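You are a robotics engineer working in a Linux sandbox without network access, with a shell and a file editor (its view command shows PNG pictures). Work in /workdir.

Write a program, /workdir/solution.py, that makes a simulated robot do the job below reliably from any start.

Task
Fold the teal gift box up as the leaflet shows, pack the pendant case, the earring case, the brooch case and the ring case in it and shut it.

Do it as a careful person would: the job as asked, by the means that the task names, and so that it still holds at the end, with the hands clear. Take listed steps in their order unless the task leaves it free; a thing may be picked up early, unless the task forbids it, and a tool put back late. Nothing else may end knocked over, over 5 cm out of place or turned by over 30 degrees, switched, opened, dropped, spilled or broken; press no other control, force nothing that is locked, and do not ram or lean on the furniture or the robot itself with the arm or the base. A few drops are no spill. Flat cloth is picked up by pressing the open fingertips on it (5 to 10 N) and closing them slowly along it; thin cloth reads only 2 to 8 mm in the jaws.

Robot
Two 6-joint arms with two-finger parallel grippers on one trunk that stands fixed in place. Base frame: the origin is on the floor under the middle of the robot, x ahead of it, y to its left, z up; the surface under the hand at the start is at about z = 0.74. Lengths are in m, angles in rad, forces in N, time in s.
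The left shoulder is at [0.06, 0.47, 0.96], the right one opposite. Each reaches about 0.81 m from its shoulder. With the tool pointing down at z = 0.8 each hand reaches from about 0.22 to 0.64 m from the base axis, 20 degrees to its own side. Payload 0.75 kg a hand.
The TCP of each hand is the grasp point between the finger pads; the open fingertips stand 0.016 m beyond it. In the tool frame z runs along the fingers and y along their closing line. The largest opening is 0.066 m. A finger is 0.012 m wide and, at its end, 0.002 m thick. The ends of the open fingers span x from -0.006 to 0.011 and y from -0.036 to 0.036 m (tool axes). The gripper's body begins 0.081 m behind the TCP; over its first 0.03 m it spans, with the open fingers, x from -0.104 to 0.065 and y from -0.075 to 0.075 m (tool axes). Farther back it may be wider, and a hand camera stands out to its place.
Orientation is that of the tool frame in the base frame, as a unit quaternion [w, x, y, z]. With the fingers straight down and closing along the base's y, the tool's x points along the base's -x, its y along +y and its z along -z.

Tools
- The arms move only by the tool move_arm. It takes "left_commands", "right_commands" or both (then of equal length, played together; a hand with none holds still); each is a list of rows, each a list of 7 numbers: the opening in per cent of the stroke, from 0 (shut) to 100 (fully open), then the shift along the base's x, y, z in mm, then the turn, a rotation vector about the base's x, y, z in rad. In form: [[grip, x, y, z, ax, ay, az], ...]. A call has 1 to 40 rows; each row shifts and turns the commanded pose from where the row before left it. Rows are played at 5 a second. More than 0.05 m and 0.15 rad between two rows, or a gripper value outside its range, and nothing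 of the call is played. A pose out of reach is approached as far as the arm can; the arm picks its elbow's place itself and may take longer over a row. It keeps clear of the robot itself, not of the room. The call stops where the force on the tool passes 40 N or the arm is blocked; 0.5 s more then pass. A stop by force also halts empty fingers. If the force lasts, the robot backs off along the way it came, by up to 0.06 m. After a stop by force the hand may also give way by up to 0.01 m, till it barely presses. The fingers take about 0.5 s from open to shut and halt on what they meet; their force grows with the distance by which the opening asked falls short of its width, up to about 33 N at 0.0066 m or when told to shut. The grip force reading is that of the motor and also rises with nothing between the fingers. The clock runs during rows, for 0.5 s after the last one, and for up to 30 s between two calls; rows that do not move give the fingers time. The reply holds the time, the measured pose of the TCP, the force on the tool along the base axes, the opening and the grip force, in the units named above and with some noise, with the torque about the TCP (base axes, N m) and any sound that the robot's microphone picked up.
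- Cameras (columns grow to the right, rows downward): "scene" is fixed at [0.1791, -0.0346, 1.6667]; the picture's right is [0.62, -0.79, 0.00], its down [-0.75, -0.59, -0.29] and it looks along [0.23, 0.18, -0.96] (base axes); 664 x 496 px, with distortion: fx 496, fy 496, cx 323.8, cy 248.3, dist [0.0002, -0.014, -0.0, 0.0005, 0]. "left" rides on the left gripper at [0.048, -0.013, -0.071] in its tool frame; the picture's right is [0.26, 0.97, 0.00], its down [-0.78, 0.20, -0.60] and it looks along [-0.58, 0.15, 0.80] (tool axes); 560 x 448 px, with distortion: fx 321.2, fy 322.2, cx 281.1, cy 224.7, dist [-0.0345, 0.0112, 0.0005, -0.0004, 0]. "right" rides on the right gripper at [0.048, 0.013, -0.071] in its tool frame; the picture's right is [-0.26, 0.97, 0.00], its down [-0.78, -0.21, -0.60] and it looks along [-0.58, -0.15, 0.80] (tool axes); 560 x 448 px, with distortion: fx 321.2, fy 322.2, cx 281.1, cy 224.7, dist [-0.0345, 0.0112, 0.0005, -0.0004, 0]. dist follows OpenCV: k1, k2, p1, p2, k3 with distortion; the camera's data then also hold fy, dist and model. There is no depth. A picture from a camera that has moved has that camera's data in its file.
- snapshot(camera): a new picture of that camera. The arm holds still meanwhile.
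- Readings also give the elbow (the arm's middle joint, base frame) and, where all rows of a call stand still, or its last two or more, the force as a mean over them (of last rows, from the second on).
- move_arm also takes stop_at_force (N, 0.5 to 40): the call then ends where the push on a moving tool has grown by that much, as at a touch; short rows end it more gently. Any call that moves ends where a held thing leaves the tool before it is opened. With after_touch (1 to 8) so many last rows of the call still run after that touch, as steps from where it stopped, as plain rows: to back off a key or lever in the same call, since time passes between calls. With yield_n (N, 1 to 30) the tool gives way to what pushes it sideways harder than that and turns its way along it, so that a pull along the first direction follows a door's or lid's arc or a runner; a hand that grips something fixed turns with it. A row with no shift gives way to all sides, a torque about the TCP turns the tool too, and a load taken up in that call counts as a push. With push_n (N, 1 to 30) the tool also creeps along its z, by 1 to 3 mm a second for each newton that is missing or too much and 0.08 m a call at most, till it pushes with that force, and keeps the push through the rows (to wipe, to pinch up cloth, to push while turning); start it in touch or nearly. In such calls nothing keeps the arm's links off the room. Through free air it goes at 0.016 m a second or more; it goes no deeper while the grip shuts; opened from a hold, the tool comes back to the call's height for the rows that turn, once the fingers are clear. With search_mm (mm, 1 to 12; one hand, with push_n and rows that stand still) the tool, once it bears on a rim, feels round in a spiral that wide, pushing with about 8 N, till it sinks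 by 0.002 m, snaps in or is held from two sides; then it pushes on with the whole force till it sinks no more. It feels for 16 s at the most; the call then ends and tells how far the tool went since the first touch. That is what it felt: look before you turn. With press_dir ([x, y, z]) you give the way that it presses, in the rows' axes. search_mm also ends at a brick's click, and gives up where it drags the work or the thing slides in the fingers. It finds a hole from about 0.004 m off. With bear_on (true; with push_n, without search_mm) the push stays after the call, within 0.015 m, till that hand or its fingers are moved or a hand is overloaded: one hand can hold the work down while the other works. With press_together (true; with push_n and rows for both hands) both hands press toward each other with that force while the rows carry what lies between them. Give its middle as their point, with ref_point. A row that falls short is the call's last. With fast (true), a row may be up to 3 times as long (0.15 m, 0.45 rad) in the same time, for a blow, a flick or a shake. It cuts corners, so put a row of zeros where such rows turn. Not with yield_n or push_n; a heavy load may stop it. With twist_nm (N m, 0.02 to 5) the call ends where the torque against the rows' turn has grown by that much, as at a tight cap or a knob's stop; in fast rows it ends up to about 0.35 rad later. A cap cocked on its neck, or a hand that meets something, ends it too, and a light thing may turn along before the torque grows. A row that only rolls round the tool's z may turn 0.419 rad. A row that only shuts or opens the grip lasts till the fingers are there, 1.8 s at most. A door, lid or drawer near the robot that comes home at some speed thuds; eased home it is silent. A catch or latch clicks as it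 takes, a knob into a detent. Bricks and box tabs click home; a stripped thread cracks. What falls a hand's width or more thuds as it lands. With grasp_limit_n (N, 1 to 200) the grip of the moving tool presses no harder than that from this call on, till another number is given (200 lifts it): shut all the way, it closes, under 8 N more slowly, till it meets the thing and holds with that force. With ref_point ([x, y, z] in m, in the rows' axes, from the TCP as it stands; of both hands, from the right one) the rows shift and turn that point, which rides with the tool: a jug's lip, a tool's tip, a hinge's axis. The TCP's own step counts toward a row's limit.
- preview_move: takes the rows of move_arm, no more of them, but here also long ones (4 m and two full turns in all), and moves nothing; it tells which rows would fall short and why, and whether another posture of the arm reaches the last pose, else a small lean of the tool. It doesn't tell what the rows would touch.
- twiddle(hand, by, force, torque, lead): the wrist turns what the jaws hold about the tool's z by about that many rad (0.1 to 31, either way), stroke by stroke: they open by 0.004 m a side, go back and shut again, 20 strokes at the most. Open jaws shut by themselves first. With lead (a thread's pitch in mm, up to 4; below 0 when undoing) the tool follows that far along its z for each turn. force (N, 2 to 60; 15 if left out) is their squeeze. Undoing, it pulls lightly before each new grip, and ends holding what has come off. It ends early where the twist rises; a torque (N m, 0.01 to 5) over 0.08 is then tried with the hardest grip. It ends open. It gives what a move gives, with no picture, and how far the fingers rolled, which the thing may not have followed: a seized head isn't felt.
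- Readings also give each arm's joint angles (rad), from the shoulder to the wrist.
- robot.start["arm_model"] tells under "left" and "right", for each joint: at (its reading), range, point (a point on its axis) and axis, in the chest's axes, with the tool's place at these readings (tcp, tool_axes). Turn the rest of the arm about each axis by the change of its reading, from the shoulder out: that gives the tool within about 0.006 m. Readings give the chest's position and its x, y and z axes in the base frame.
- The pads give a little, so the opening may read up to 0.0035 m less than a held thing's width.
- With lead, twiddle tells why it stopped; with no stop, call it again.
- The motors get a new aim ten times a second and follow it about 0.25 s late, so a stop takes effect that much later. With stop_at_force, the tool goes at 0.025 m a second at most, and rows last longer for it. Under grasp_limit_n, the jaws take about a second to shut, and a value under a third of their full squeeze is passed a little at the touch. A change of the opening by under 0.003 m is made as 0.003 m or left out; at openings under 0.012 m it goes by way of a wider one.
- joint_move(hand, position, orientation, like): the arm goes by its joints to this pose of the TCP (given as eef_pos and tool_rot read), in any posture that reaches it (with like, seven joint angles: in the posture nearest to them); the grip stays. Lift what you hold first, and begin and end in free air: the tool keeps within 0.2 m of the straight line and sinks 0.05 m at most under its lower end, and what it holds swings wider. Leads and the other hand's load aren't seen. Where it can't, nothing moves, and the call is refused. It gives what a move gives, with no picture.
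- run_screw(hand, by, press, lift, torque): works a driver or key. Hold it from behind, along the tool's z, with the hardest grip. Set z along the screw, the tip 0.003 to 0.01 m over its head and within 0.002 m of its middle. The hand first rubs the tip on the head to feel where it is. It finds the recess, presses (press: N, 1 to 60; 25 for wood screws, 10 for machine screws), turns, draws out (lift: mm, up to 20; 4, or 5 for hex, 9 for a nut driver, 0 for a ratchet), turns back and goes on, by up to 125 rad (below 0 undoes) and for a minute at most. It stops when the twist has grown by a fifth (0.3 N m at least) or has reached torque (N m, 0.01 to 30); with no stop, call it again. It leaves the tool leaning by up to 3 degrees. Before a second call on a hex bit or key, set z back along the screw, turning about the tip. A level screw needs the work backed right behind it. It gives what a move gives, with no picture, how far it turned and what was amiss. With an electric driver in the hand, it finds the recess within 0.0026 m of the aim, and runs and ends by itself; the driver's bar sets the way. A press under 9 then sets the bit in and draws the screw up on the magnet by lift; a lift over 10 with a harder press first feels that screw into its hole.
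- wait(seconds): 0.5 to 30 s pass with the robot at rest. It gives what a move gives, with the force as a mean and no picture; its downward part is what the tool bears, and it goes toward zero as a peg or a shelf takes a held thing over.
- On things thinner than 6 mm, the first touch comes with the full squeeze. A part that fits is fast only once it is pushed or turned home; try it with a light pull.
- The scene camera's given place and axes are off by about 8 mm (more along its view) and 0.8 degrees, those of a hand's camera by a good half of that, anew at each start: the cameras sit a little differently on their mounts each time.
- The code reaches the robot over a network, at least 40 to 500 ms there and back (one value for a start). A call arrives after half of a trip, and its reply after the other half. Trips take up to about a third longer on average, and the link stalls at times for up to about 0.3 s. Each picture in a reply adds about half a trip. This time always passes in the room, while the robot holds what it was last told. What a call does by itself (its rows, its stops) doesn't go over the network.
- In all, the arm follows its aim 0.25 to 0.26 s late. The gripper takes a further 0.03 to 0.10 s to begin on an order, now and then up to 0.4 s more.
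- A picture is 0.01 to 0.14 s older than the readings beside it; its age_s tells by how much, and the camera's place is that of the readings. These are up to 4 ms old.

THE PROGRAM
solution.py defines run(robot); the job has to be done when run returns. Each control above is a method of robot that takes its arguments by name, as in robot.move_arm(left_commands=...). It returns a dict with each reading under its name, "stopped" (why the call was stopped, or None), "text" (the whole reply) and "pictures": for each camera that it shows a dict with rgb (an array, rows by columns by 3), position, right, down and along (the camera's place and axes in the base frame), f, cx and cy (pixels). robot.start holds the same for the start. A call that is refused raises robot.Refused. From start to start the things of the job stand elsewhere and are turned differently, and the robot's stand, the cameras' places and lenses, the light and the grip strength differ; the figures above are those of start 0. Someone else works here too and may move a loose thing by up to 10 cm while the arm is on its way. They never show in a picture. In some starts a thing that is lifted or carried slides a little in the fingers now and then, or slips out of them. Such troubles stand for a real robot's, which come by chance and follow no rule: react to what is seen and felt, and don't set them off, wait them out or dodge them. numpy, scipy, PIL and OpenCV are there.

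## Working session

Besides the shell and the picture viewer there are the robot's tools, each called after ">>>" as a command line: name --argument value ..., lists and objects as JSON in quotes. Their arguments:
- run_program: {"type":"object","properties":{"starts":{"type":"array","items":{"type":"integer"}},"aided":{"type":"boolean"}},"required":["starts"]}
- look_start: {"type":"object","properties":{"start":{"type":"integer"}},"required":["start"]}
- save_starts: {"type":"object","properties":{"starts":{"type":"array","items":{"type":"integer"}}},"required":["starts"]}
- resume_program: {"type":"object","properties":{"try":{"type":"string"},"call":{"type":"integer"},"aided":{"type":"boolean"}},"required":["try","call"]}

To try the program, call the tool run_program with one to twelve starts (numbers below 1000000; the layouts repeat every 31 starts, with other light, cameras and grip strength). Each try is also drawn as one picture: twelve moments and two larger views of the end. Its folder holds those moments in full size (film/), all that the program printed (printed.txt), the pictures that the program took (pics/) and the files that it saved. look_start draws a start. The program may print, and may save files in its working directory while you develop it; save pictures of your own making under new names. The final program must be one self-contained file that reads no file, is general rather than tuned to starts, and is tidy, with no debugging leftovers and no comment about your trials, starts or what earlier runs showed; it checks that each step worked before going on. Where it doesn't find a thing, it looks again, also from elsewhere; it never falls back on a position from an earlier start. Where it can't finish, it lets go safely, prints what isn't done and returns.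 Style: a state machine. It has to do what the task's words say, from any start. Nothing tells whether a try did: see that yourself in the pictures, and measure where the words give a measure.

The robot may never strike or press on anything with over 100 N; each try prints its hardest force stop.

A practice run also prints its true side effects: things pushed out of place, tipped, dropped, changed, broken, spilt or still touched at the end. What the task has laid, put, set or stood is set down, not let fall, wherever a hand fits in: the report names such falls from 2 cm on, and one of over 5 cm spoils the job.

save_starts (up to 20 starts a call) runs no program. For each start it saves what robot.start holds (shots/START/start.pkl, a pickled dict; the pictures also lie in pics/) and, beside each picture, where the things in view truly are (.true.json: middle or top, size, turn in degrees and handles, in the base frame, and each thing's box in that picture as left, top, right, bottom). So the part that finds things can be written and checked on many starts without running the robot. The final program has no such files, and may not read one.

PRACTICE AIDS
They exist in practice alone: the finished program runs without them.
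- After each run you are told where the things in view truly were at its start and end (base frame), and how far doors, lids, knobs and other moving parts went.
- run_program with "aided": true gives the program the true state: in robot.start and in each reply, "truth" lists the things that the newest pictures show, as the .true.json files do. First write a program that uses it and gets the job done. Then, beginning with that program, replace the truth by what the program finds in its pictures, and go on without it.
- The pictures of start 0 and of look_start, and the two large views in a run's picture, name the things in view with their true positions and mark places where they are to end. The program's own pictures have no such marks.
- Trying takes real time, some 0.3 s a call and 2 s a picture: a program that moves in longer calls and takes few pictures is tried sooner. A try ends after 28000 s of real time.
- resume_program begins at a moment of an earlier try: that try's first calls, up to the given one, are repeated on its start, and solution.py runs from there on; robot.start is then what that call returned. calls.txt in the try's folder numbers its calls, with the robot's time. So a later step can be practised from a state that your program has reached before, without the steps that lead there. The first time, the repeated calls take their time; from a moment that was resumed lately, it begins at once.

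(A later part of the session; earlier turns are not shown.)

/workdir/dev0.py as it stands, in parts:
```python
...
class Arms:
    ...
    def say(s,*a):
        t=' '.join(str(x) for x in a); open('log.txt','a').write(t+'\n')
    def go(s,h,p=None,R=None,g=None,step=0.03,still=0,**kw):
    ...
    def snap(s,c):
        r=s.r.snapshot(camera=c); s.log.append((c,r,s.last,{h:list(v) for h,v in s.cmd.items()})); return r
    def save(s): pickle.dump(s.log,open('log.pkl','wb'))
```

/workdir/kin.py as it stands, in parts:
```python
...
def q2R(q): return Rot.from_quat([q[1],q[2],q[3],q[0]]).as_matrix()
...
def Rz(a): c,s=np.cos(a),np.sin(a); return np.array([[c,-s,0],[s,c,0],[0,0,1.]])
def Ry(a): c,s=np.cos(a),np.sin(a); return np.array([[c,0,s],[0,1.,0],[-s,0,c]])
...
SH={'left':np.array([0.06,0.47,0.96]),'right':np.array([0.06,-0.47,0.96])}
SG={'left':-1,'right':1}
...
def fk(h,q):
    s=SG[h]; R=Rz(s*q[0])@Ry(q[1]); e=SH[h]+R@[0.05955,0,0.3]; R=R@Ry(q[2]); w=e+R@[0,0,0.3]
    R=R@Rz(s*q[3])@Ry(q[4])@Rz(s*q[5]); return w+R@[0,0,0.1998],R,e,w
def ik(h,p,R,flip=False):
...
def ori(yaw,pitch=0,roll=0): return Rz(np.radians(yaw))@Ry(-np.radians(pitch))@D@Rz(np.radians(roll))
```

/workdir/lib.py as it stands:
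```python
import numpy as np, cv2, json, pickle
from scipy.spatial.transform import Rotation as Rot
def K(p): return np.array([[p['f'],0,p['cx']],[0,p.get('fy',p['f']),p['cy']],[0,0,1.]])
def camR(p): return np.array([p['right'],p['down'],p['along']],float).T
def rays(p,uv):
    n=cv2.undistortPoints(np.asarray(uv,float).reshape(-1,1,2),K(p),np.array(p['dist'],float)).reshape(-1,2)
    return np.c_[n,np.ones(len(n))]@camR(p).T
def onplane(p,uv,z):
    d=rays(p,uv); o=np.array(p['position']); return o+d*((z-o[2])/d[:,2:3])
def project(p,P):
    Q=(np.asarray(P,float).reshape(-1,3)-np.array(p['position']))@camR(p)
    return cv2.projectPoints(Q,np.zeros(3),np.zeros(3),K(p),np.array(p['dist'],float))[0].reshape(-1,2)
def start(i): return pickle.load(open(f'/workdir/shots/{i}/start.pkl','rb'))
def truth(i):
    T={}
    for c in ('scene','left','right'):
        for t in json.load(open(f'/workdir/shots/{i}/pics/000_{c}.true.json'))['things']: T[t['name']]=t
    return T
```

View /workdir/v/a.png

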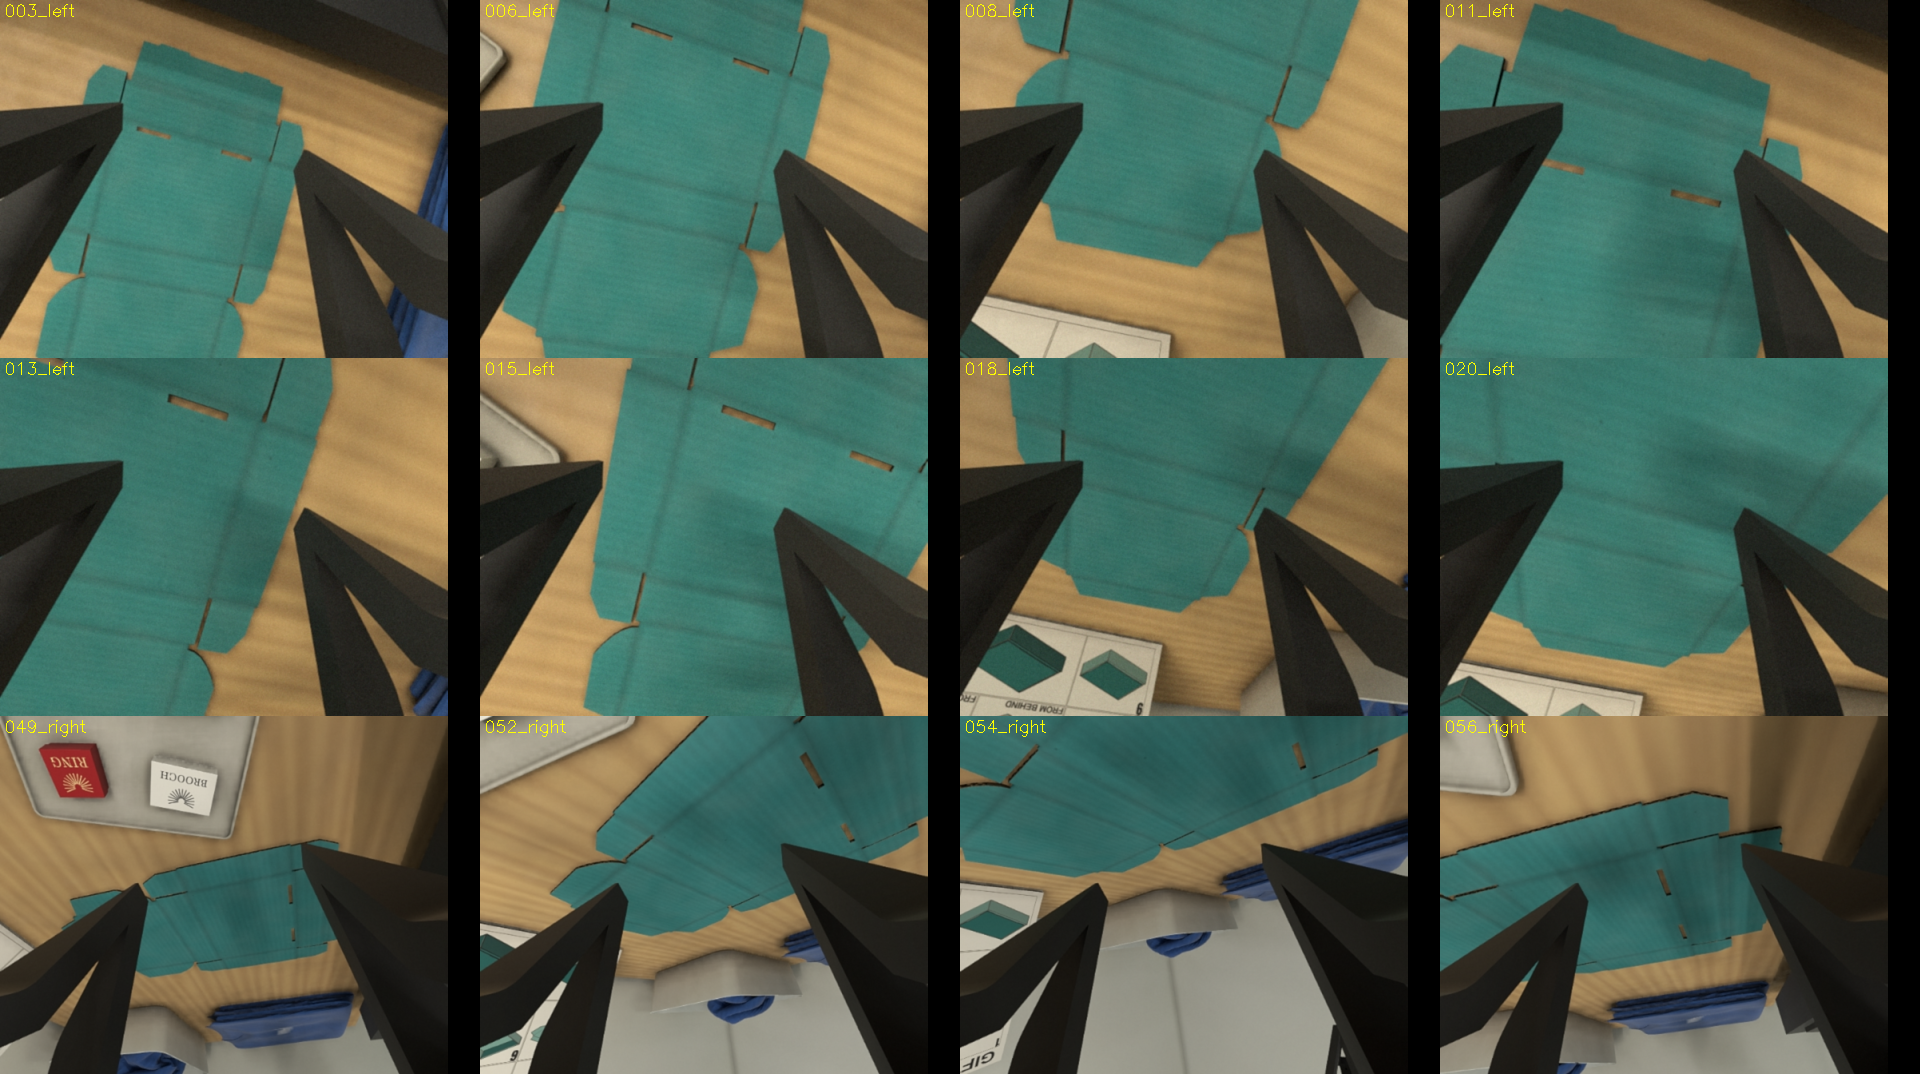

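```bash
cd /workdir; python3 -c "
from lib import *; from kin import *
np.set_printoptions(precision=1,suppress=True,linewidth=200)
L=pickle.load(open('runs/005_start0/log.pkl','rb'))
prev=None
for c,r,last,cmd in L:
    qc=ik(c,*cmd[c]); q=np.delete(last[c+'_joint angles'],2)
    print(c[0],'q',np.round(q,2),'e(mrad)',(qc-q)*1000,'dir',None if prev is None else np.sign(np.round(qc-prev,2)).astype(int)); prev=qc
print(L[0][1]['text'],L[0][1]['taken'])
b=np.array([0.368,0.236]); ya=np.radians(-90.7)
X,Y=np.meshgrid(np.arange(-0.15,0.15,0.0005),np.arange(0.28,-0.18,-0.0005))
P=np.c_[b[0]+np.cos(ya)*X.ravel()-np.sin(ya)*Y.ravel(),b[1]+np.sin(ya)*X.ravel()+np.cos(ya)*Y.ravel(),np.full(X.size,0.743)]
o=[]
for k in (0,1,2):
    p=L[k][1]['pictures']['left']; uv=project(p,P).astype(np.float32)
    im=cv2.remap(p['rgb'][...,::-1],uv[:,0].reshape(X.shape),uv[:,1].reshape(X.shape),cv2.INTER_CUBIC)
    for x in (-0.0864,0.0864,-0.1264,0.1264): cv2.line(im,(int((x+0.15)/0.0005),0),(int((x+0.15)/0.0005),2000),(0,0,255))
    for y in (-0.0666,0.0666,0.1068,0.2301,-0.1067,-0.1135): cv2.line(im,(0,int((0.28-y)/0.0005)),(2000,int((0.28-y)/0.0005)),(0,0,255))
    o.append(im)
cv2.imwrite('v/a.png',np.hstack(o))
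"
```

```text
l q [0.6 0.4 1.5 0.3 1.8 0.5] e(mrad) [-3.4 15.7 -4.3  3.1  0.5 -8.6] dir None
l q [0.5 0.7 1.2 0.3 1.8 0.5] e(mrad) [ -2.9  16.9 -19.1  -2.9  10.4  -5.5] dir [-1  1 -1 -1  1 -1]
l q [0.4 1.1 0.5 0.2 2.  0.5] e(mrad) [ -1.1  24.5 -44.8   0.6  23.9   2.5] dir [-1  1 -1 -1  1  0]
l q [0.6 0.5 1.8 0.3 1.4 0.4] e(mrad) [  2.3 -17.4  -5.    2.6   5.5  -2.6] dir [ 1 -1  1  1 -1 -1]
l q [0.4 0.4 1.9 0.2 1.2 0.4] e(mrad) [ -0.6 -12.8  -2.8  -6.   -0.9  -1.1] dir [-1 -1  1 -1 -1 -1]
l q [0.7 0.6 1.5 0.2 1.3 0.6] e(mrad) [  4.6  12.8 -12.2   5.1   6.5   0.4] dir [ 1  1 -1  1  1  1]
l q [0.6 0.3 1.7 0.  1.1 0.6] e(mrad) [ -3.2 -26.5  -0.9  -0.    8.   -1.2] dir [-1 -1  1 -1 -1 -1]
l q [0.6 0.5 1.8 0.  0.8 0.6] e(mrad) [-1.2 22.  -4.  -0.  -0.4 -1.2] dir [ 0  1  1  0 -1  0]
l q [ 0.6  0.4  1.8  0.   1.  -0.2] e(mrad) [  5.8 -22.8 -13.3 -16.   -3.3  11.4] dir [ 0 -1 -1  0  1 -1]
l q [ 0.7  0.5  1.5  0.   1.1 -0.8] e(mrad) [ 15.1   7.  -10.1 -21.   -8.3  24.3] dir [ 1  1 -1  0  1 -1]
l q [ 0.6  0.5  1.7  0.4  0.8 -1.2] e(mrad) [  9.2 -39.8  16.9 -17.2 -33.1  21.5] dir [-1 -1  1  1 -1 -1]
l q [ 0.7  0.6  1.5  0.2  0.7 -0.5] e(mrad) [ 11.    9.7 -19.1 -36.6  -3.   38.7] dir [ 1  1 -1 -1 -1  1]
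l q [ 0.7  0.4  1.9 -0.3  1.2 -0.7] e(mrad) [  8.3 -19.5   6.1 -24.5 -10.5  23.3] dir [-1 -1  1 -1  1 -1]
l q [0.5 0.2 2.  0.  0.9 0.5] e(mrad) [-1.4 -8.8 -5.6 -2.  -1.   7.6] dir [-1 -1  1  1 -1  1]
l q [ 0.5  0.2  2.  -0.   0.9  1.7] e(mrad) [-11.4  -7.8  -5.6  21.   -8.  -16.7] dir [0 0 0 0 0 1]
l q [ 0.4  0.6  1.4 -0.   1.1  1.1] e(mrad) [-11.   11.1 -10.4  10.   -2.1 -12.6] dir [-1  1 -1  0  1 -1]
l q [0.4 0.8 1.  0.  1.3 0.4] e(mrad) [  1.7  20.  -40.9  -3.   24.4   1.7] dir [ 1  1 -1  0  1 -1]
l q [0.6 0.3 1.7 0.  1.1 0.6] e(mrad) [  0.8 -15.5  -5.9  -2.   -1.    2.8] dir [ 1 -1  1  0 -1  1]
r q [ 1.   0.7  1.1  0.1  1.2 -0.6] e(mrad) [  9.4   4.3  -1.1 -19.2 -26.1   7.5] dir [ 1  1 -1  1  1 -1]
r q [1.1 0.9 1.  0.  0.9 0. ] e(mrad) [  6.2  10.6 -14.6 -31.6 -10.2  26.4] dir [ 1  1 -1 -1 -1  1]
r q [ 1.1  0.9  1.   0.1  0.6 -0.1] e(mrad) [  9.9   8.2  -5.4 -37.8  -2.2  40.6] dir [ 1  1  1  1 -1 -1]
r q [ 1.1  0.9  1.   0.2  1.  -0.5] e(mrad) [ 10.6 -39.1  -8.2 -21.9 -12.4  15.8] dir [ 1 -1  0  1  1 -1]
taken 
```

View /workdir/v/a.png

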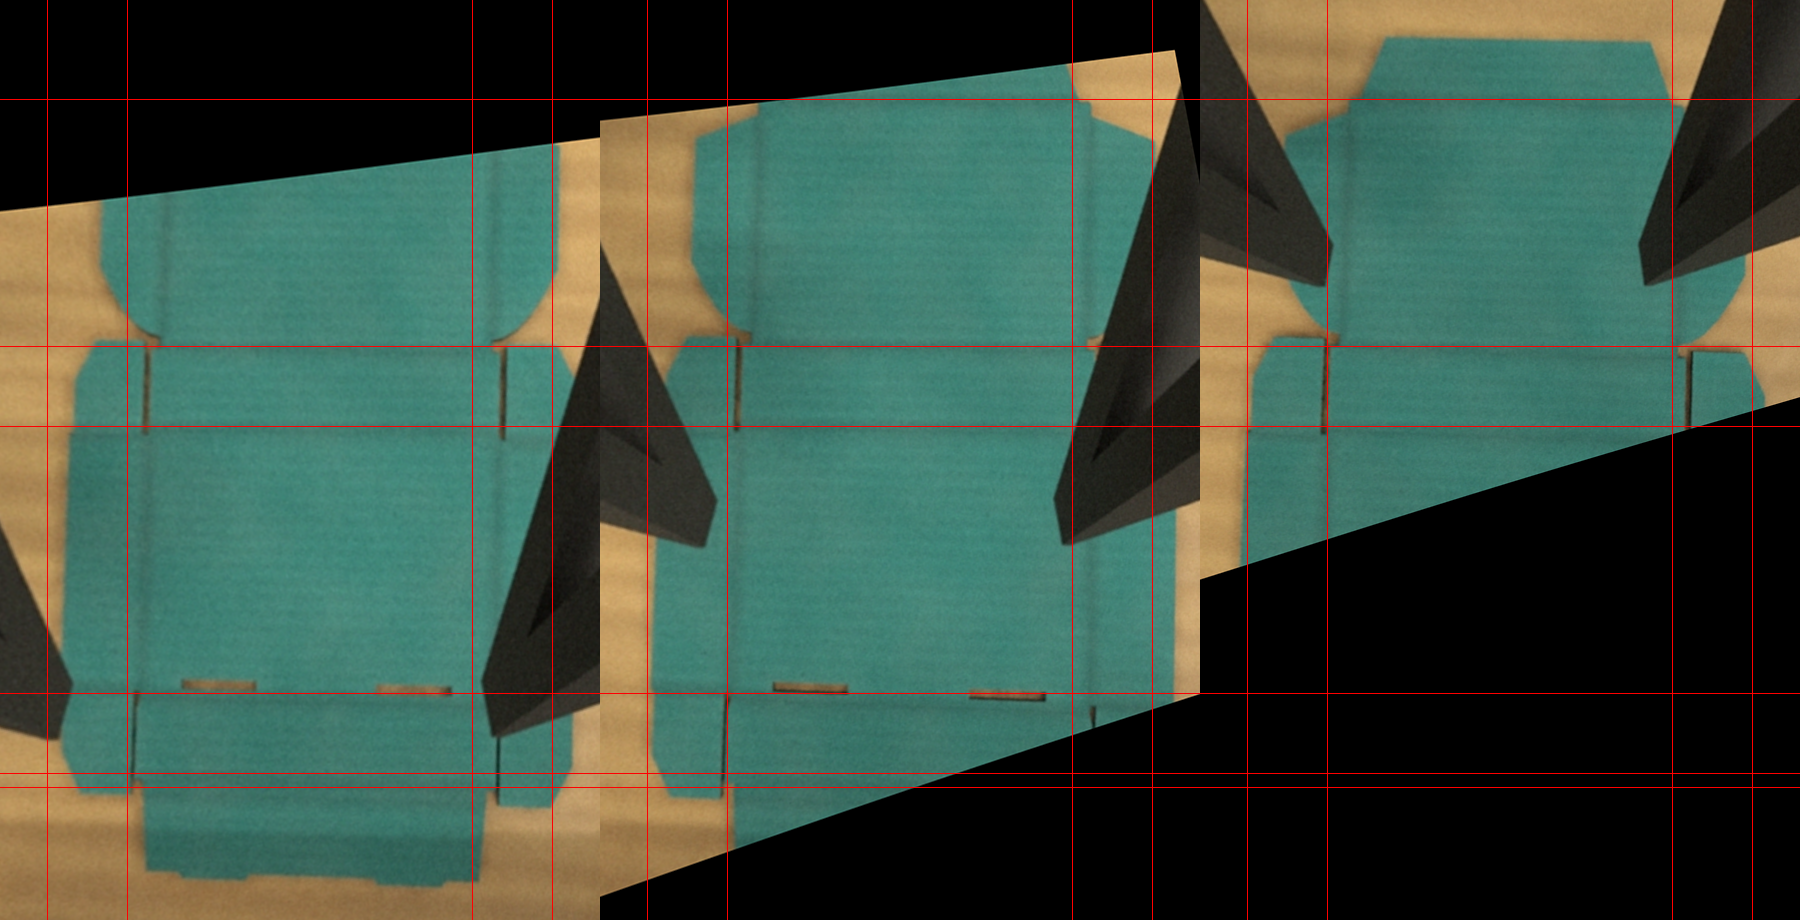

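```bash
cd /workdir; cat > calib_shape.py <<'E'
from lib import *; from kin import *
from scipy.optimize import least_squares
from scipy.ndimage import map_coordinates
np.set_printoptions(precision=2,suppress=True,linewidth=200)
L=pickle.load(open('runs/005_start0/log.pkl','rb'))
S0=dict(iw=83.5,iy=-152,t0=33,t1=66,ty=-154.5,fw=88,e0=90,e1=126,fy=-115,fc=117,fcy=-97,sw=126.5,by=109,bc=117,bcy=91,ww=112,wy0=147,wy1=212,wy2=223,lw=82.5,lf=78,lf1=66,ly=262,s0=31,s1=68,sy0=-65,sy1=-60)
names=list(S0)
def segs(s):
    # clockwise-agnostic: listed so that teal is on the left for the +X half
    g=[((0,s['iy']),(s['t0'],s['iy'])),((s['t0'],s['ty']),(s['t1'],s['ty'])),((s['t1'],s['iy']),(s['iw'],s['iy'])),((s['iw'],s['iy']),(s['iw'],-116)),
       ((s['e0'],s['fy']),(s['fc'],s['fy'])),((s['fc'],s['fy']),(s['e1'],s['fcy'])),((s['e1'],s['fcy']),(s['e1'],-66)),((s['sw'],-62),(s['sw'],62)),
       ((s['e1'],66),(s['e1'],s['bcy'])),((s['e1'],s['bcy']),(s['bc'],s['by'])),((s['bc'],s['by']),(s['e0']+8,s['by'])),
       ((s['ww'],s['wy0']),(s['ww'],s['wy1'])),((s['ww'],s['wy1']),(s['lw'],s['wy2'])),((s['lf'],231),(s['lf1'],s['ly'])),((s['lf1'],s['ly']),(0,s['ly'])),
       ((s['s0'],s['sy1']),(s['s1'],s['sy1'])),((s['s1'],s['sy0']),(s['s0'],s['sy0']))]
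    g=np.array(g,float); m=g[:,::-1]*[-1,1]
    return np.r_[g,m]/1000
G0=segs(S0); IDX=[];TT=[]
for i,(a,b) in enumerate(G0):
    l=np.linalg.norm(b-a); n=max(2,int(l/0.003)); 
    for t in np.linspace(0.003/l,1-0.003/l,n): IDX.append(i);TT.append(t)
IDX=np.array(IDX);TT=np.array(TT)[:,None]
def pts(s):
    G=segs(s); P=G[IDX,0]*(1-TT)+G[IDX,1]*TT; d=G[IDX,1]-G[IDX,0]; d/=np.linalg.norm(d,axis=1)[:,None]
    return np.c_[P,np.full(len(P),0.003)],np.c_[d[:,1],-d[:,0],np.zeros(len(P))]
# crease lines (dark ridges)
CR=[((86.4,-58),(86.4,58)),((-86.4,-58),(-86.4,58)),((-80,66.6),(80,66.6)),((-75,106.8),(75,106.8)),((81.8,120),(81.8,215)),((-81.8,120),(-81.8,215)),((-70,230.1),(70,230.1)),((-25,-66.6),(25,-66.6))]
CP=[];CN=[]
for a,b in np.array(CR)/1000:
    d=(b-a)/np.linalg.norm(b-a)
    for t in np.linspace(0,1,int(np.linalg.norm(b-a)/0.008)): CP.append([*(a+(b-a)*t),0.003]); CN.append([d[1],-d[0],0])
CP=np.array(CP);CN=np.array(CN)
Rb=Rz(np.radians(-90.7)); tb=np.array([0.368,0.2362,0.74])
def cam(p,x):
    q=dict(p); R=Rot.from_rotvec(x[3:]).as_matrix()@camR(p); q['position']=p['position']+x[:3]; q['right'],q['down'],q['along']=R.T; return q
pics=[r['pictures'][c] for c,r,_,_ in L]
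def feat(p):
    im=p['rgb'].astype(np.float32); t=cv2.GaussianBlur(im[...,1]-im[...,0],(0,0),0.7)
    dark=(cv2.blur(im.max(2),(5,5))<75)&(t<12); dark=cv2.morphologyEx(dark.astype(np.uint8),cv2.MORPH_OPEN,np.ones((7,7)));dark=cv2.dilate(dark,np.ones((13,13)))
    return t,dark,cv2.GaussianBlur(im[...,1],(0,0),1.5)
F=[feat(p) for p in pics]
def match(k,x,s,rng):
    P,N=pts(s); c=cam(pics[k],x); W=P@Rb.T+tb; uv=project(c,W); T=project(c,W+0.001*np.cross(N,[0,0,1])@Rb.T)-uv; n=project(c,W+0.001*N@Rb.T)-uv
    m=np.c_[T[:,1],-T[:,0]]; m*=np.sign((m*n).sum(1))[:,None]/np.linalg.norm(m,axis=1)[:,None]
    o=np.arange(-rng,rng+.1,0.5); q=uv[:,None]+o[None,:,None]*m[:,None]
    v=map_coordinates(F[k][0],[q[...,1],q[...,0]],order=1,cval=np.nan); g=v[:,:-4]-v[:,4:]
    g=np.nan_to_num(g); j=np.argmax(g,1).clip(1,g.shape[1]-2); r=np.arange(len(j)); a,b,cc=g[r,j-1],g[r,j],g[r,j+1]
    off=o[j+2]+0.25*np.clip((a-cc)/np.minimum(a-2*b+cc,-1e-3),-1,1); e=uv+off[:,None]*m
    ok=(b>15)&(uv[:,0]>6)&(uv[:,0]<553)&(uv[:,1]>6)&(uv[:,1]<441)&((W-c['position'])@c['along']>0.03)&(np.linalg.norm((W-c['position'])@camR(c)[:,:2],axis=1)<1.3*((W-c['position'])@c['along']))
    ei=np.round(e).astype(int); ok&=F[k][1][ei[:,1].clip(0,447),ei[:,0].clip(0,559)]==0
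    return np.where(ok)[0],e[ok],m[ok]
def res(k,x,P,M):
    i,e,m=M; return ((project(cam(pics[k],x),P[i]@Rb.T+tb)-e)*m).sum(1)
X=np.zeros((len(pics),6)); s=dict(S0)
for k in range(len(pics)):
    for rng in (30,25,20,12,8,5):
        M=match(k,X[k],s,rng); P=pts(s)[0]
        X[k]=least_squares(lambda x:np.r_[res(k,x,P,M),x[:3]/0.01,x[3:]/0.04],X[k],loss='soft_l1',f_scale=rng/8).x
for it in range(6):
    Ms=[match(k,X[k],s,4) for k in range(len(pics))]
    def f(v):
        P=pts(dict(zip(names,v)))[0]; return np.r_[np.concatenate([res(k,X[k],P,Ms[k]) for k in range(len(pics))]),(v-list(S0.values()))/3]
    s=dict(zip(names,least_squares(f,list(s.values()),loss='cauchy',f_scale=0.7).x)); P=pts(s)[0]
    for k in range(len(pics)): X[k]=least_squares(lambda x:np.r_[res(k,x,P,Ms[k]),x[:3]/0.02,x[3:]/0.08],X[k],loss='cauchy',f_scale=0.7).x
print({k:round(float(v),1) for k,v in s.items()})
for k in range(len(pics)): r=res(k,X[k],P,Ms[k]); print(k,len(r),'%.2f'%np.median(abs(r)),X[k,:3]*1000,np.degrees(X[k,3:]))
pickle.dump((X,s),open('v/cal.pkl','wb'))
# averaged top view
gx,gy=np.meshgrid(np.arange(-0.14,0.14,0.00025),np.arange(0.275,-0.165,-0.00025)); W=np.c_[gx.ravel(),gy.ravel(),np.full(gx.size,0.003)]@Rb.T+tb
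acc=0;ws=1e-6
for k in range(18):
    c=cam(pics[k],X[k]); Q=(W-c['position'])@camR(c); a=Q[:,:2]/Q[:,2:]; r2=(a*a).sum(1)[:,None]; d=c['dist']; a=a*(1+d[0]*r2+d[1]*r2*r2)
    u=(a[:,0]*c['f']+c['cx']).reshape(gx.shape).astype(np.float32); v=(a[:,1]*c['fy']+c['cy']).reshape(gx.shape).astype(np.float32)
    im=cv2.remap(c['rgb'][...,::-1].astype(np.float32),u,v,cv2.INTER_CUBIC); w=cv2.remap(cv2.erode((1-cv2.dilate(F[k][1],np.ones((15,15)))),np.ones((5,5)),borderValue=0).astype(np.float32),u,v,cv2.INTER_LINEAR)*((Q[:,2]>0.03)/np.linalg.norm(Q,axis=1)**5).reshape(gx.shape)
    acc=acc+im*w[...,None]; ws=ws+w
cv2.imwrite('v/top.png',(acc/ws[...,None]).clip(0,255).astype(np.uint8))
E
time python3 calib_shape.py; python3 -c "
import cv2,numpy as np
im=cv2.imread('v/top.png'); im=cv2.convertScaleAbs(im,alpha=1.5,beta=-50)
def P(x,y): return (int(round((x+140)*4)),int(round((275-y)*4)))
for x in range(-140,140,10):
  for y in range(-160,280,10): cv2.circle(im,P(x,y),1,(0,0,255),-1)
for x in (-86.4,86.4): cv2.line(im,P(x,-10),P(x,10),(0,255,255))
for x in (-81.8,81.8): cv2.line(im,P(x,160),P(x,180),(0,255,255))
for y in (-113.5,-106.7,-66.6,66.6,106.8,230.1): cv2.line(im,P(10,y),P(20,y),(0,255,255))
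for y in range(-160,280,20): cv2.putText(im,str(y),P(130,y),0,0.4,(0,0,0))
for x in range(-140,140,20): cv2.putText(im,str(x),P(x,-162),0,0.4,(0,0,0)); cv2.putText(im,str(x),P(x,62),0,0.4,(0,0,0))
cv2.imwrite('v/a.png',np.hstack([im[:880,200:],im[880:,200:]]))"
```

```text
{'iw': 82.5, 'iy': -152.5, 't0': 33.0, 't1': 66.0, 'ty': -155.4, 'fw': 88.0, 'e0': 90.0, 'e1': 124.5, 'fy': -116.5, 'fc': 114.5, 'fcy': -96.7, 'sw': 126.5, 'by': 109.6, 'bc': 114.5, 'bcy': 89.7, 'ww': 113.8, 'wy0': 147.0, 'wy1': 210.9, 'wy2': 223.2, 'lw': 82.6, 'lf': 76.9, 'lf1': 65.9, 'ly': 261.7, 's0': 31.0, 's1': 68.0, 'sy0': -64.4, 'sy1': -59.7}
0 253 0.30 [-7.25  2.1  -6.56] [ 1.3  -1.75  1.48]
1 186 0.17 [-8.28 -0.47 -5.34] [ 1.7  -1.91  1.17]
2 130 0.18 [-6.13 -0.07 -4.69] [ 1.23 -2.    1.81]
3 135 0.20 [-10.61   1.98  -5.64] [ 1.3  -2.81  0.99]
4 110 0.09 [-6.47 -0.79 -6.53] [ 1.85 -1.92  0.93]
5 139 0.07 [-4.97  2.47 -4.02] [ 0.21 -1.51  1.41]
6 169 0.11 [-1.64  1.32 -3.94] [-0.1  -1.58  1.21]
7 114 0.11 [-1.41  0.97 -4.29] [-0.27 -1.41  0.96]
8 131 0.23 [ 0.14  1.19 -4.82] [-0.47 -1.47  0.94]
9 93 0.06 [-1.51 -2.87 -3.09] [-0.68 -1.55  1.38]
10 90 0.06 [-1.96 -2.77 -3.42] [-0.45 -0.92  1.48]
11 52 0.13 [-1.75 -7.18 -4.48] [ 0.41 -1.7   1.47]
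12 162 0.23 [-0.56 -3.25 -4.03] [-0.22 -2.13  0.57]
13 150 0.12 [-2.65  2.82 -7.33] [-0.09 -2.03  0.8 ]
14 104 0.12 [-10.21  -1.67  -3.45] [ 0.46 -2.21  0.59]
15 85 0.10 [-1.7  -2.57 -1.4 ] [ 0.8  -0.74  1.78]
16 100 0.07 [-2.13  1.12 -4.65] [ 0.07 -1.86  1.39]
17 167 0.08 [-1.57  1.01 -3.96] [-0.06 -1.58  1.23]
18 252 0.09 [-10.57  -3.26  -0.13] [ 0.99 -2.26  0.5 ]
19 229 0.12 [-14.89   0.57  -3.1 ] [ 1.41 -2.38  0.81]
20 204 0.08 [-15.49   1.8   -3.9 ] [ 1.49 -2.36  0.65]
21 215 0.10 [-11.05  -2.06  -5.45] [ 1.87 -2.09  0.54]/workdir/calib_shape.py:49: RuntimeWarning: invalid value encountered in cast
  ei=np.round(e).astype(int); ok&=F[k][1][ei[:,1].clip(0,447),ei[:,0].clip(0,559)]==0
/workdir/calib_shape.py:72: RuntimeWarning: overflow encountered in cast
  u=(a[:,0]*c['f']+c['cx']).reshape(gx.shape).astype(np.float32); v=(a[:,1]*c['fy']+c['cy']).reshape(gx.shape).astype(np.float32)

real	0m7.157s
user	0m11.036s
sys	0m0.675s
Traceback (most recent call last):
  File "<string>", line 12, in <module>
    cv2.imwrite('v/a.png',np.hstack([im[:880,200:],im[880:,200:]]))
                          ~~~~~~~~~^^^^^^^^^^^^^^^^^^^^^^^^^^^^^^^
ValueError: all the input array dimensions except for the concatenation axis must match exactly, but along dimension 0, the array at index 0 has size 880 and the array at index 1 has size 881
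```

View /workdir/v/a.png

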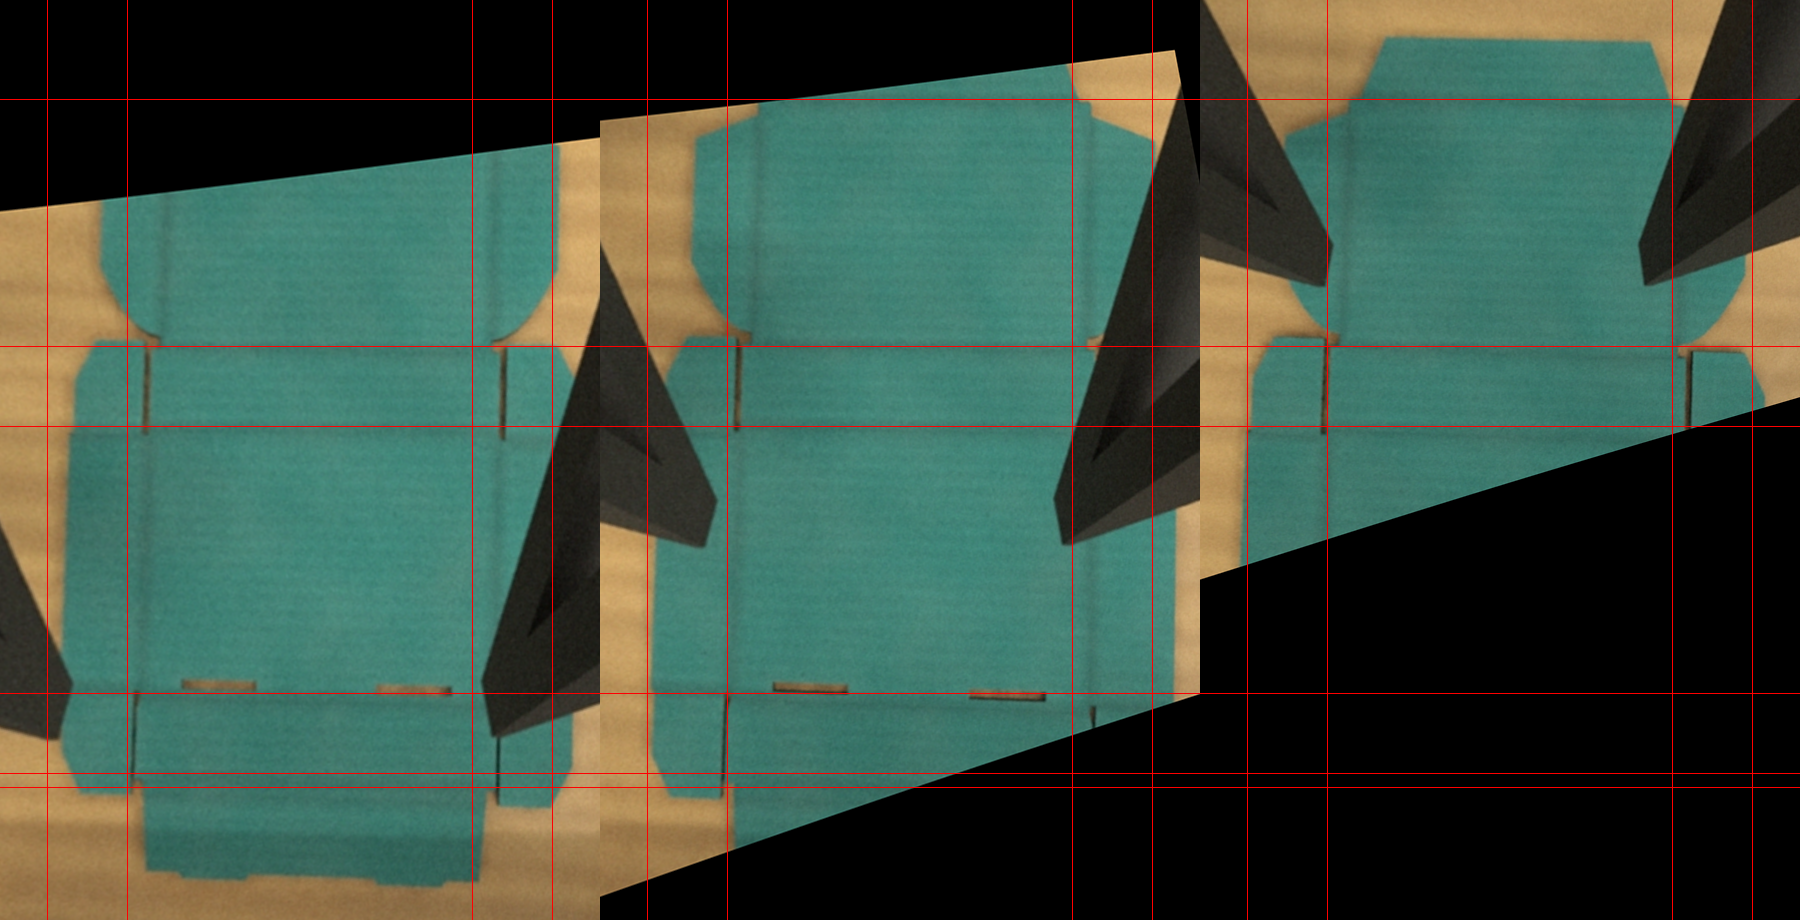

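```bash
cd /workdir; python3 -c "
import cv2,numpy as np
im=cv2.imread('v/top.png')[:1760]; im=cv2.convertScaleAbs(im,alpha=1.5,beta=-50)
def P(x,y): return (int(round((x+140)*4)),int(round((275-y)*4)))
for x in range(-140,140,10):
  for y in range(-160,280,10): cv2.circle(im,P(x,y),1,(0,0,255),-1)
for x in (-86.4,86.4): cv2.line(im,P(x,-10),P(x,10),(0,255,255))
for x in (-81.8,81.8): cv2.line(im,P(x,160),P(x,180),(0,255,255))
for y in (-113.5,-106.7,-66.6,66.6,106.8,230.1): cv2.line(im,P(10,y),P(20,y),(0,255,255))
for y in range(-160,280,20): cv2.putText(im,str(y),P(130,y),0,0.4,(0,0,0))
for x in range(-140,140,20): cv2.putText(im,str(x),P(x,-162),0,0.4,(0,0,0)); cv2.putText(im,str(x),P(x,62),0,0.4,(0,0,0))
cv2.imwrite('v/a.png',np.hstack([im[:880,520:],im[880:,520:]]))"
```

```text
(no output)
```

View /workdir/v/a.png

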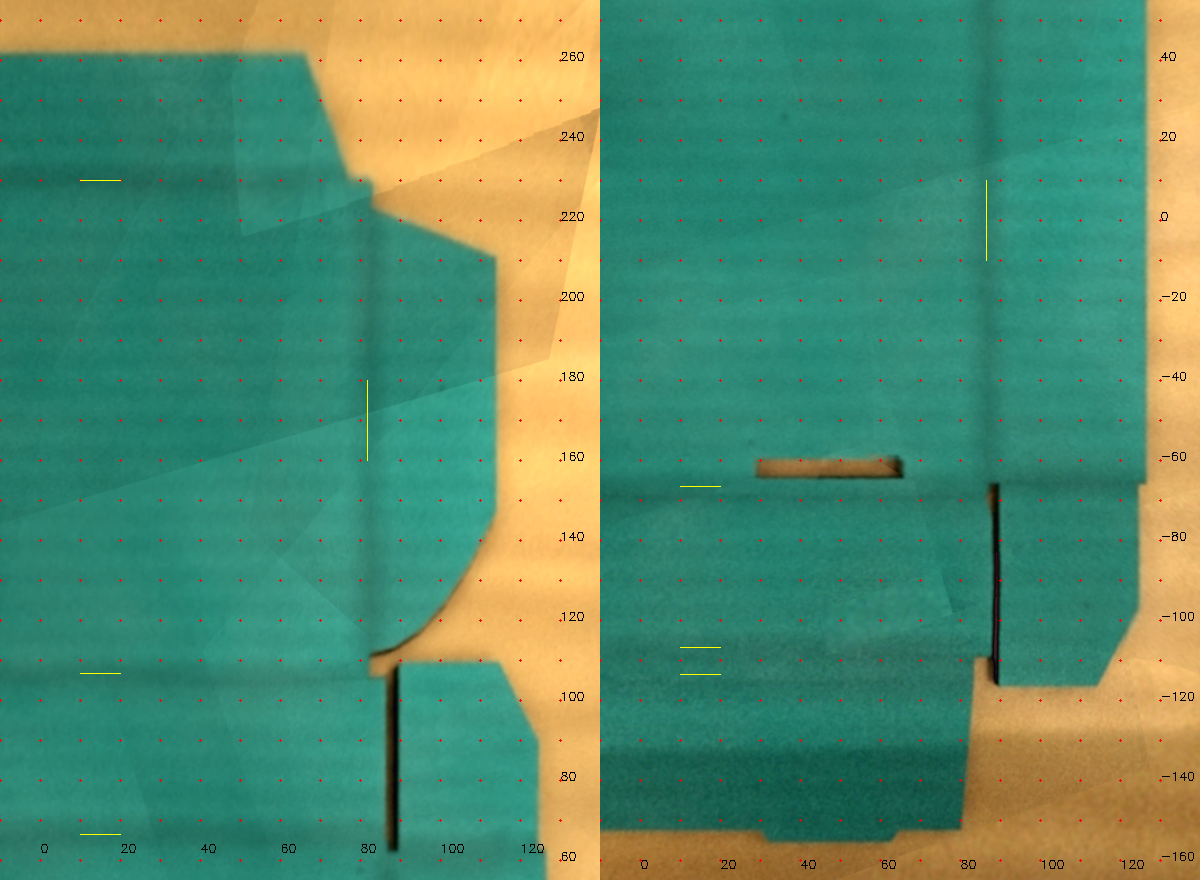

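```bash
cd /workdir; cat > calib_arm.py <<'E'
from lib import *; from kin import *
from scipy.optimize import least_squares
np.set_printoptions(precision=2,suppress=True,linewidth=200)
L=pickle.load(open('runs/005_start0/log.pkl','rb')); X,s=pickle.load(open('v/cal.pkl','rb'))
def axes(h,q):
    s=SG[h]; R1=Rz(s*q[0]); R2=R1@Ry(q[1]); e=SH[h]+R2@[0.05955,0,0.3]; R3=R2@Ry(q[2]); w=e+R3@[0,0,0.3]; R4=R3@Rz(s*q[3]); R5=R4@Ry(q[4]); R6=R5@Rz(s*q[5])
    A=np.array([s*R1[:,2],R1[:,1],R1[:,1],s*R3[:,2],R4[:,1],s*R5[:,2]]); O=np.array([SH[h],SH[h],e,w,w,w])
    return A,O,e,w,R6
def grav(h,q):
    A,O,e,w,R=axes(h,q)
    m=[(0.8,SH[h]+(e-SH[h])*0.7,1),(0.75,e+(w-e)*0.5,2),(0.85,w+R@[-0.005,0,0.07],5)]
    return np.array([sum(A[j]@np.cross(c-O[j],[0,0,-9.81*mm]) for mm,c,last in m if j<=last) for j in range(6)])
data=[]
prev=None
for k in range(18):
    c,r,last,cmd=L[k]; p=r['pictures'][c]
    q=np.delete(last[c+'_joint angles'],2); P,R,_,_=fk(c,q)
    Rt=q2R(last[c+'_tool_rot']); pt=np.array(last[c+'_eef_pos'])
    data.append((q,p['position'],camR(p),X[k],grav(c,q),np.sign(ik(c,*cmd[c])-q)))
    if k<3: print('fk vs read',(P-pt)*1000,Rot.from_matrix(R@Rt.T).as_rotvec()*1000, grav(c,q))
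def model(v,use):
    out=[]
    for q,cp,cR,x,g,sg in data:
        A,O,e,w,R=axes('left',q)
        dq=v[:6]+use[0]*v[12:18]*g+use[1]*v[18:24]*np.tanh(g/0.05)+use[2]*v[24:30]*sg
        dp=(np.cross(A,cp-O)*dq[:,None]).sum(0)+R@v[6:9]+v[30:33]+np.cross([0,0,v[33]],cp-[0.368,0.236,0]); dr=dq@A+R@v[9:12]+[0,0,v[33]]
        out.append(np.r_[(dp-x[:3])*1000,(dr-x[3:])*200])
    return np.array(out)
sig=np.r_[[0.03]*6,[0.004]*3,[0.01]*3,[0.02]*6,[0.02]*6,[0.02]*6,0.0005,0.0005,0.0003,0.003]
for use in ((0,0,0),(1,0,0),(0,1,0),(1,1,0),(1,1,1)):
    v=least_squares(lambda v:np.r_[model(v,use).ravel()/0.5,v/sig],np.zeros(34),loss='soft_l1').x
    r=model(v,use); print(use,'rms',np.sqrt((r**2).mean(0)),'\n off',v[:6]*1000,'mount',v[6:12]*1000,'\n comp',v[12:18]*1000,'backl',v[18:24]*1000,'dir',v[24:30]*1000,v[30:]*1000)
    if use==(1,1,0): print(r)
E
python3 calib_arm.py
```

```text
fk vs read [-0.05  0.09 -0.01] [ 0.06 -1.86 -1.06] [ 0.    6.63  3.15 -0.15 -0.25 -0.  ]
fk vs read [ 0.26 -0.    0.71] [-3.34 -0.1   1.21] [ 0.    8.24  3.19 -0.13 -0.27  0.  ]
fk vs read [-0.16  0.09 -0.21] [ 1.6  -0.03 -1.68] [ 0.    9.57  3.41 -0.08 -0.19  0.  ]
(0, 0, 0) rms [1.66 1.72 1.02 1.38 1.49 0.7 ] 
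 off [  9.89 -10.71   8.36 -17.24 -21.01  33.71] mount [-0.47  3.8   5.8   1.04 -4.75 -3.08] 
 comp [-0. -0.  0. -0.  0.  0.] backl [-0. -0. -0. -0.  0.  0.] dir [-0. -0.  0. -0.  0.  0.] [-2.79  0.23  0.06  2.19]
(1, 0, 0) rms [1.61 1.75 1.03 1.37 1.53 0.69] 
 off [ 10.08 -15.2   12.68 -17.5  -20.32  33.78] mount [-0.47  3.74  6.15  1.06 -5.07 -3.11] 
 comp [-0.    0.48 -1.28 -6.41 -1.8   0.31] backl [-0. -0. -0.  0. -0. -0.] dir [ 0. -0.  0.  0. -0. -0.] [-2.56  0.21  0.02  2.4 ]
(0, 1, 0) rms [1.64 1.73 1.03 1.38 1.54 0.68] 
 off [  9.78  -7.1    5.62 -17.75 -21.31  33.87] mount [-0.47  3.77  5.64  1.32 -4.87 -3.12] 
 comp [-0.  0.  0. -0.  0.  0.] backl [-0.   -3.11  2.47 -0.8  -0.81  6.35] dir [ 0. -0.  0.  0.  0.  0.] [-2.94  0.24  0.05  2.04]
(1, 1, 0) rms [1.59 1.76 1.03 1.36 1.55 0.69] 
 off [ 10.19 -10.85   8.94 -17.53 -20.15  33.99] mount [-0.45  3.76  6.13  1.09 -5.02 -3.13] 
 comp [-0.    0.5  -1.24 -3.25  5.82  0.27] backl [ 0.   -4.65  3.88 -0.54 -1.49  5.68] dir [ 0.  0.  0. -0. -0.  0.] [-2.49  0.22  0.02  2.28]
[[-0.63 -0.87  0.76  0.13 -0.55 -0.43]
 [ 0.93  0.57  0.1  -0.73  0.22  0.66]
 [ 1.03 -1.1  -0.11 -0.02  0.71 -0.28]
 [ 2.82 -0.    0.06  0.05  3.27 -0.14]
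 [ 0.88  2.55  0.87 -3.12  0.41  0.52]
 [-0.63 -1.37 -1.18  1.36 -1.19 -0.32]
 [-1.26  0.01 -0.79  0.1  -1.35 -0.05]
 [-1.25 -0.08 -0.14  0.14 -1.43  0.19]
 [-1.31 -1.29  0.13  0.79 -1.03  0.62]
 [ 0.59 -0.02 -0.55  0.6   0.14 -0.48]
 [ 0.76 -1.47  0.26  1.31  0.15 -0.3 ]
 [ 1.64  3.6   1.8  -3.98  2.26 -0.69]
 [-0.01  3.62 -0.08 -1.05 -0.14 -0.01]
 [-0.15 -1.17  2.24  0.25  0.5   0.76]
 [ 4.06  2.1  -0.38 -0.59  1.64  1.34]
 [-2.68  2.74 -2.36 -0.88 -3.88 -1.94]
 [ 0.22 -1.39  0.7   0.64 -0.18  0.09]
 [-1.36  0.35 -0.82  0.01 -1.34 -0.07]]
(1, 1, 1) rms [1.61 1.74 1.03 1.35 1.54 0.67] 
 off [ 10.27  -9.47   7.95 -17.97 -19.56  34.37] mount [-0.6   3.98  6.06  1.18 -4.72 -3.12] 
 comp [ 0.    0.3  -0.8  -2.27 10.59  0.26] backl [ 0.   -4.1   3.47 -0.88 -1.96  5.47] dir [-0.9   0.33  1.14  0.26  0.57 -0.55] [-2.85  0.23  0.01  2.18]
```

```bash
cd /workdir; cat > t.py <<'E'
def R2q(R):
    q=Rot.from_matrix(R).as_quat(); return [float(q[3]),float(q[0]),float(q[1]),float(q[2])]
def run(robot):
    A=Arms(robot)
    def jm(h,p,R,like=None):
        r=robot.joint_move(hand=h,position=list(map(float,p)),orientation=R2q(R)); A.cmd[h]=[np.array(p,float),R]; A.last=r
        q=np.delete(r[h+'_joint angles'],2); A.say('jm',r['clock'],(ik(h,p,R)-q)*1000,(np.array(r[h+'_eef_pos'])-p)*1000); return r
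    A.say(robot.preview_move(left_commands=[[100,0,0,0,0,0,0]]))
    r=jm('left',[0.40,0.2,0.9],ori(0,0)); A.say(r['text'])
    A.say(robot.preview_move(left_commands=[[100,10,0,0,0,0,0],[100,500,0,0,0,0,0]]))
    for g in (100,60,30,0):
        A.go('left',g=g,still=3); A.snap('left')
    A.go('left',g=100)
    jm('left',[0.40,0.1,0.9],ori(0,0))
    jm('right',[0.43,-0.06,0.91],ori(90,50))
    A.snap('right')
    A.go('left',R=ori(-45,0),still=2); A.snap('right')
    A.go('left',R=ori(-90,0),still=2); A.snap('right')
    A.go('left',g=0,still=3); A.snap('right')
    jm('right',[0.3,-0.3,1.0],ori(0,0))
    jm('left',[0.38,0.2,0.82],ori(0,0))
    T=[]
    def st(d,still=0):
        r=A.go('left',A.cmd['left'][0]+np.array(d)/1000,still=still); T.append((A.cmd['left'][0],r))
    for d in [(0,0,-4)]*8+[(0,0,4)]*10+[(0,0,0)]*3+[(3,0,0)]*6+[(-3,0,0)]*6+[(0,3,0)]*5+[(0,-3,0)]*5: st(d)
    st((0,0,-30))
    for i in range(16): st((0,0,-5),2)
    for i in range(8): st((0,0,10),2)
    pickle.dump(T,open('T.pkl','wb'))
    A.save()
E
cat kin.py dev0.py t.py > solution.py
```

```text
(no output)
```

>>> run_program --starts '[0]' --aided true

```text
start 0: the program ran to its end; ended at 109 s after 91 calls; force stops 1, the hardest at 40 N; side effects: none; picture: runs/006_start0/film.png
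truly, at the start (base frame, m): teal gift box middle [0.368, 0.236, 0.741], turned -91.0 degrees; pendant case middle [0.354, -0.055, 0.752], turned -20.0 degrees; teal gift box inside top [0.369, 0.236, 0.743], turned -91.0 degrees; earring case middle [0.428, -0.088, 0.752], turned -30.0 degrees; brooch case middle [0.386, 0.018, 0.752], turned -27.0 degrees; ring case middle [0.461, -0.015, 0.752], turned -16.0 degrees; teal gift box back wall middle [0.454, 0.235, 0.741], turned to -0.0 degrees (shut 90.0, open 0.0); teal gift box left side middle [0.369, 0.343, 0.741], turned to 0.0 degrees (shut 90.0, open 0.0); teal gift box front wall middle [0.281, 0.237, 0.741], turned to -0.0 degrees (shut 90.0, open 0.0); teal gift box right side middle [0.366, 0.13, 0.741], turned to 0.0 degrees (shut 90.0, open 0.0); teal gift box left back ear middle [0.455, 0.342, 0.741], turned to 0.0 degrees (shut 90.0, open 0.0); teal gift box wall top middle [0.257, 0.238, 0.741], turned to -0.0 degrees (shut 90.0, open 0.0); teal gift box right back ear middle [0.452, 0.129, 0.741], turned to 0.0 degrees (shut 90.0, open 0.0); order tray middle [0.406, -0.035, 0.744], turned -24.0 degrees; teal gift box left front ear middle [0.281, 0.344, 0.741], turned to -0.0 degrees (shut 90.0, open 0.0); teal gift box lid middle [0.536, 0.235, 0.741], turned to -0.0 degrees (shut 90.0, open 0.0)
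truly, at the end (base frame, m): teal gift box middle [0.37, 0.231, 0.741], turned -90.0 degrees; pendant case middle [0.354, -0.055, 0.752], turned -20.0 degrees; teal gift box inside top [0.372, 0.231, 0.743], turned -90.0 degrees; earring case middle [0.428, -0.088, 0.752], turned -30.0 degrees; brooch case middle [0.386, 0.018, 0.752], turned -27.0 degrees; ring case middle [0.461, -0.015, 0.752], turned -16.0 degrees; teal gift box right side middle [0.369, 0.124, 0.742], turned to 0.1 degrees (shut 90.0, open 0.0); teal gift box back wall middle [0.457, 0.23, 0.741], turned to 0.0 degrees (shut 90.0, open 0.0); teal gift box front wall middle [0.283, 0.232, 0.742], turned to 0.0 degrees (shut 90.0, open 0.0); teal gift box right back ear middle [0.455, 0.124, 0.742], turned to 0.1 degrees (shut 90.0, open 0.0); teal gift box right front ear middle [0.281, 0.125, 0.742], turned to 0.0 degrees (shut 90.0, open 0.0); teal gift box wall top middle [0.26, 0.232, 0.742], turned to 0.0 degrees (shut 90.0, open 0.0); teal gift box left side middle [0.371, 0.338, 0.742], turned to 0.1 degrees (shut 90.0, open 0.0); teal gift box inner wall middle [0.237, 0.232, 0.742], turned to -0.0 degrees (shut 90.0, open 0.0); teal gift box left back ear middle [0.457, 0.336, 0.742], turned to 0.1 degrees (shut 90.0, open 0.0); teal gift box lid middle [0.538, 0.229, 0.742], turned to 0.0 degrees (shut 90.0, open 0.0)
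truly, parts that move: teal gift box back wall turns from 90 (shut) to 0 (open) degrees: -0 at the start, -0 to 0.1 on the way, 0 at the end; teal gift box left side turns from 90 (shut) to 0 (open) degrees: 0 at the start, 0 to 0.1 on the way, 0.1 at the end; teal gift box front wall turns from 90 (shut) to 0 (open) degrees: -0 at the start, -0 to -0 on the way, 0 at the end; teal gift box right side turns from 90 (shut) to 0 (open) degrees: 0 at the start, 0 to 0.1 on the way, 0.1 at the end; teal gift box left back ear turns from 90 (shut) to 0 (open) degrees: 0 at the start, 0 to 0.1 on the way, 0.1 at the end; teal gift box wall top turns from 90 (shut) to 0 (open) degrees: -0 at the start, -0 to -0 on the way, 0 at the end; teal gift box right back ear turns from 90 (shut) to 0 (open) degrees: 0 at the start, 0 to 0.1 on the way, 0.1 at the end; teal gift box left front ear turns from 90 (shut) to 0 (open) degrees: -0 at the start, -0 to -0 on the way, -0 at the end
```

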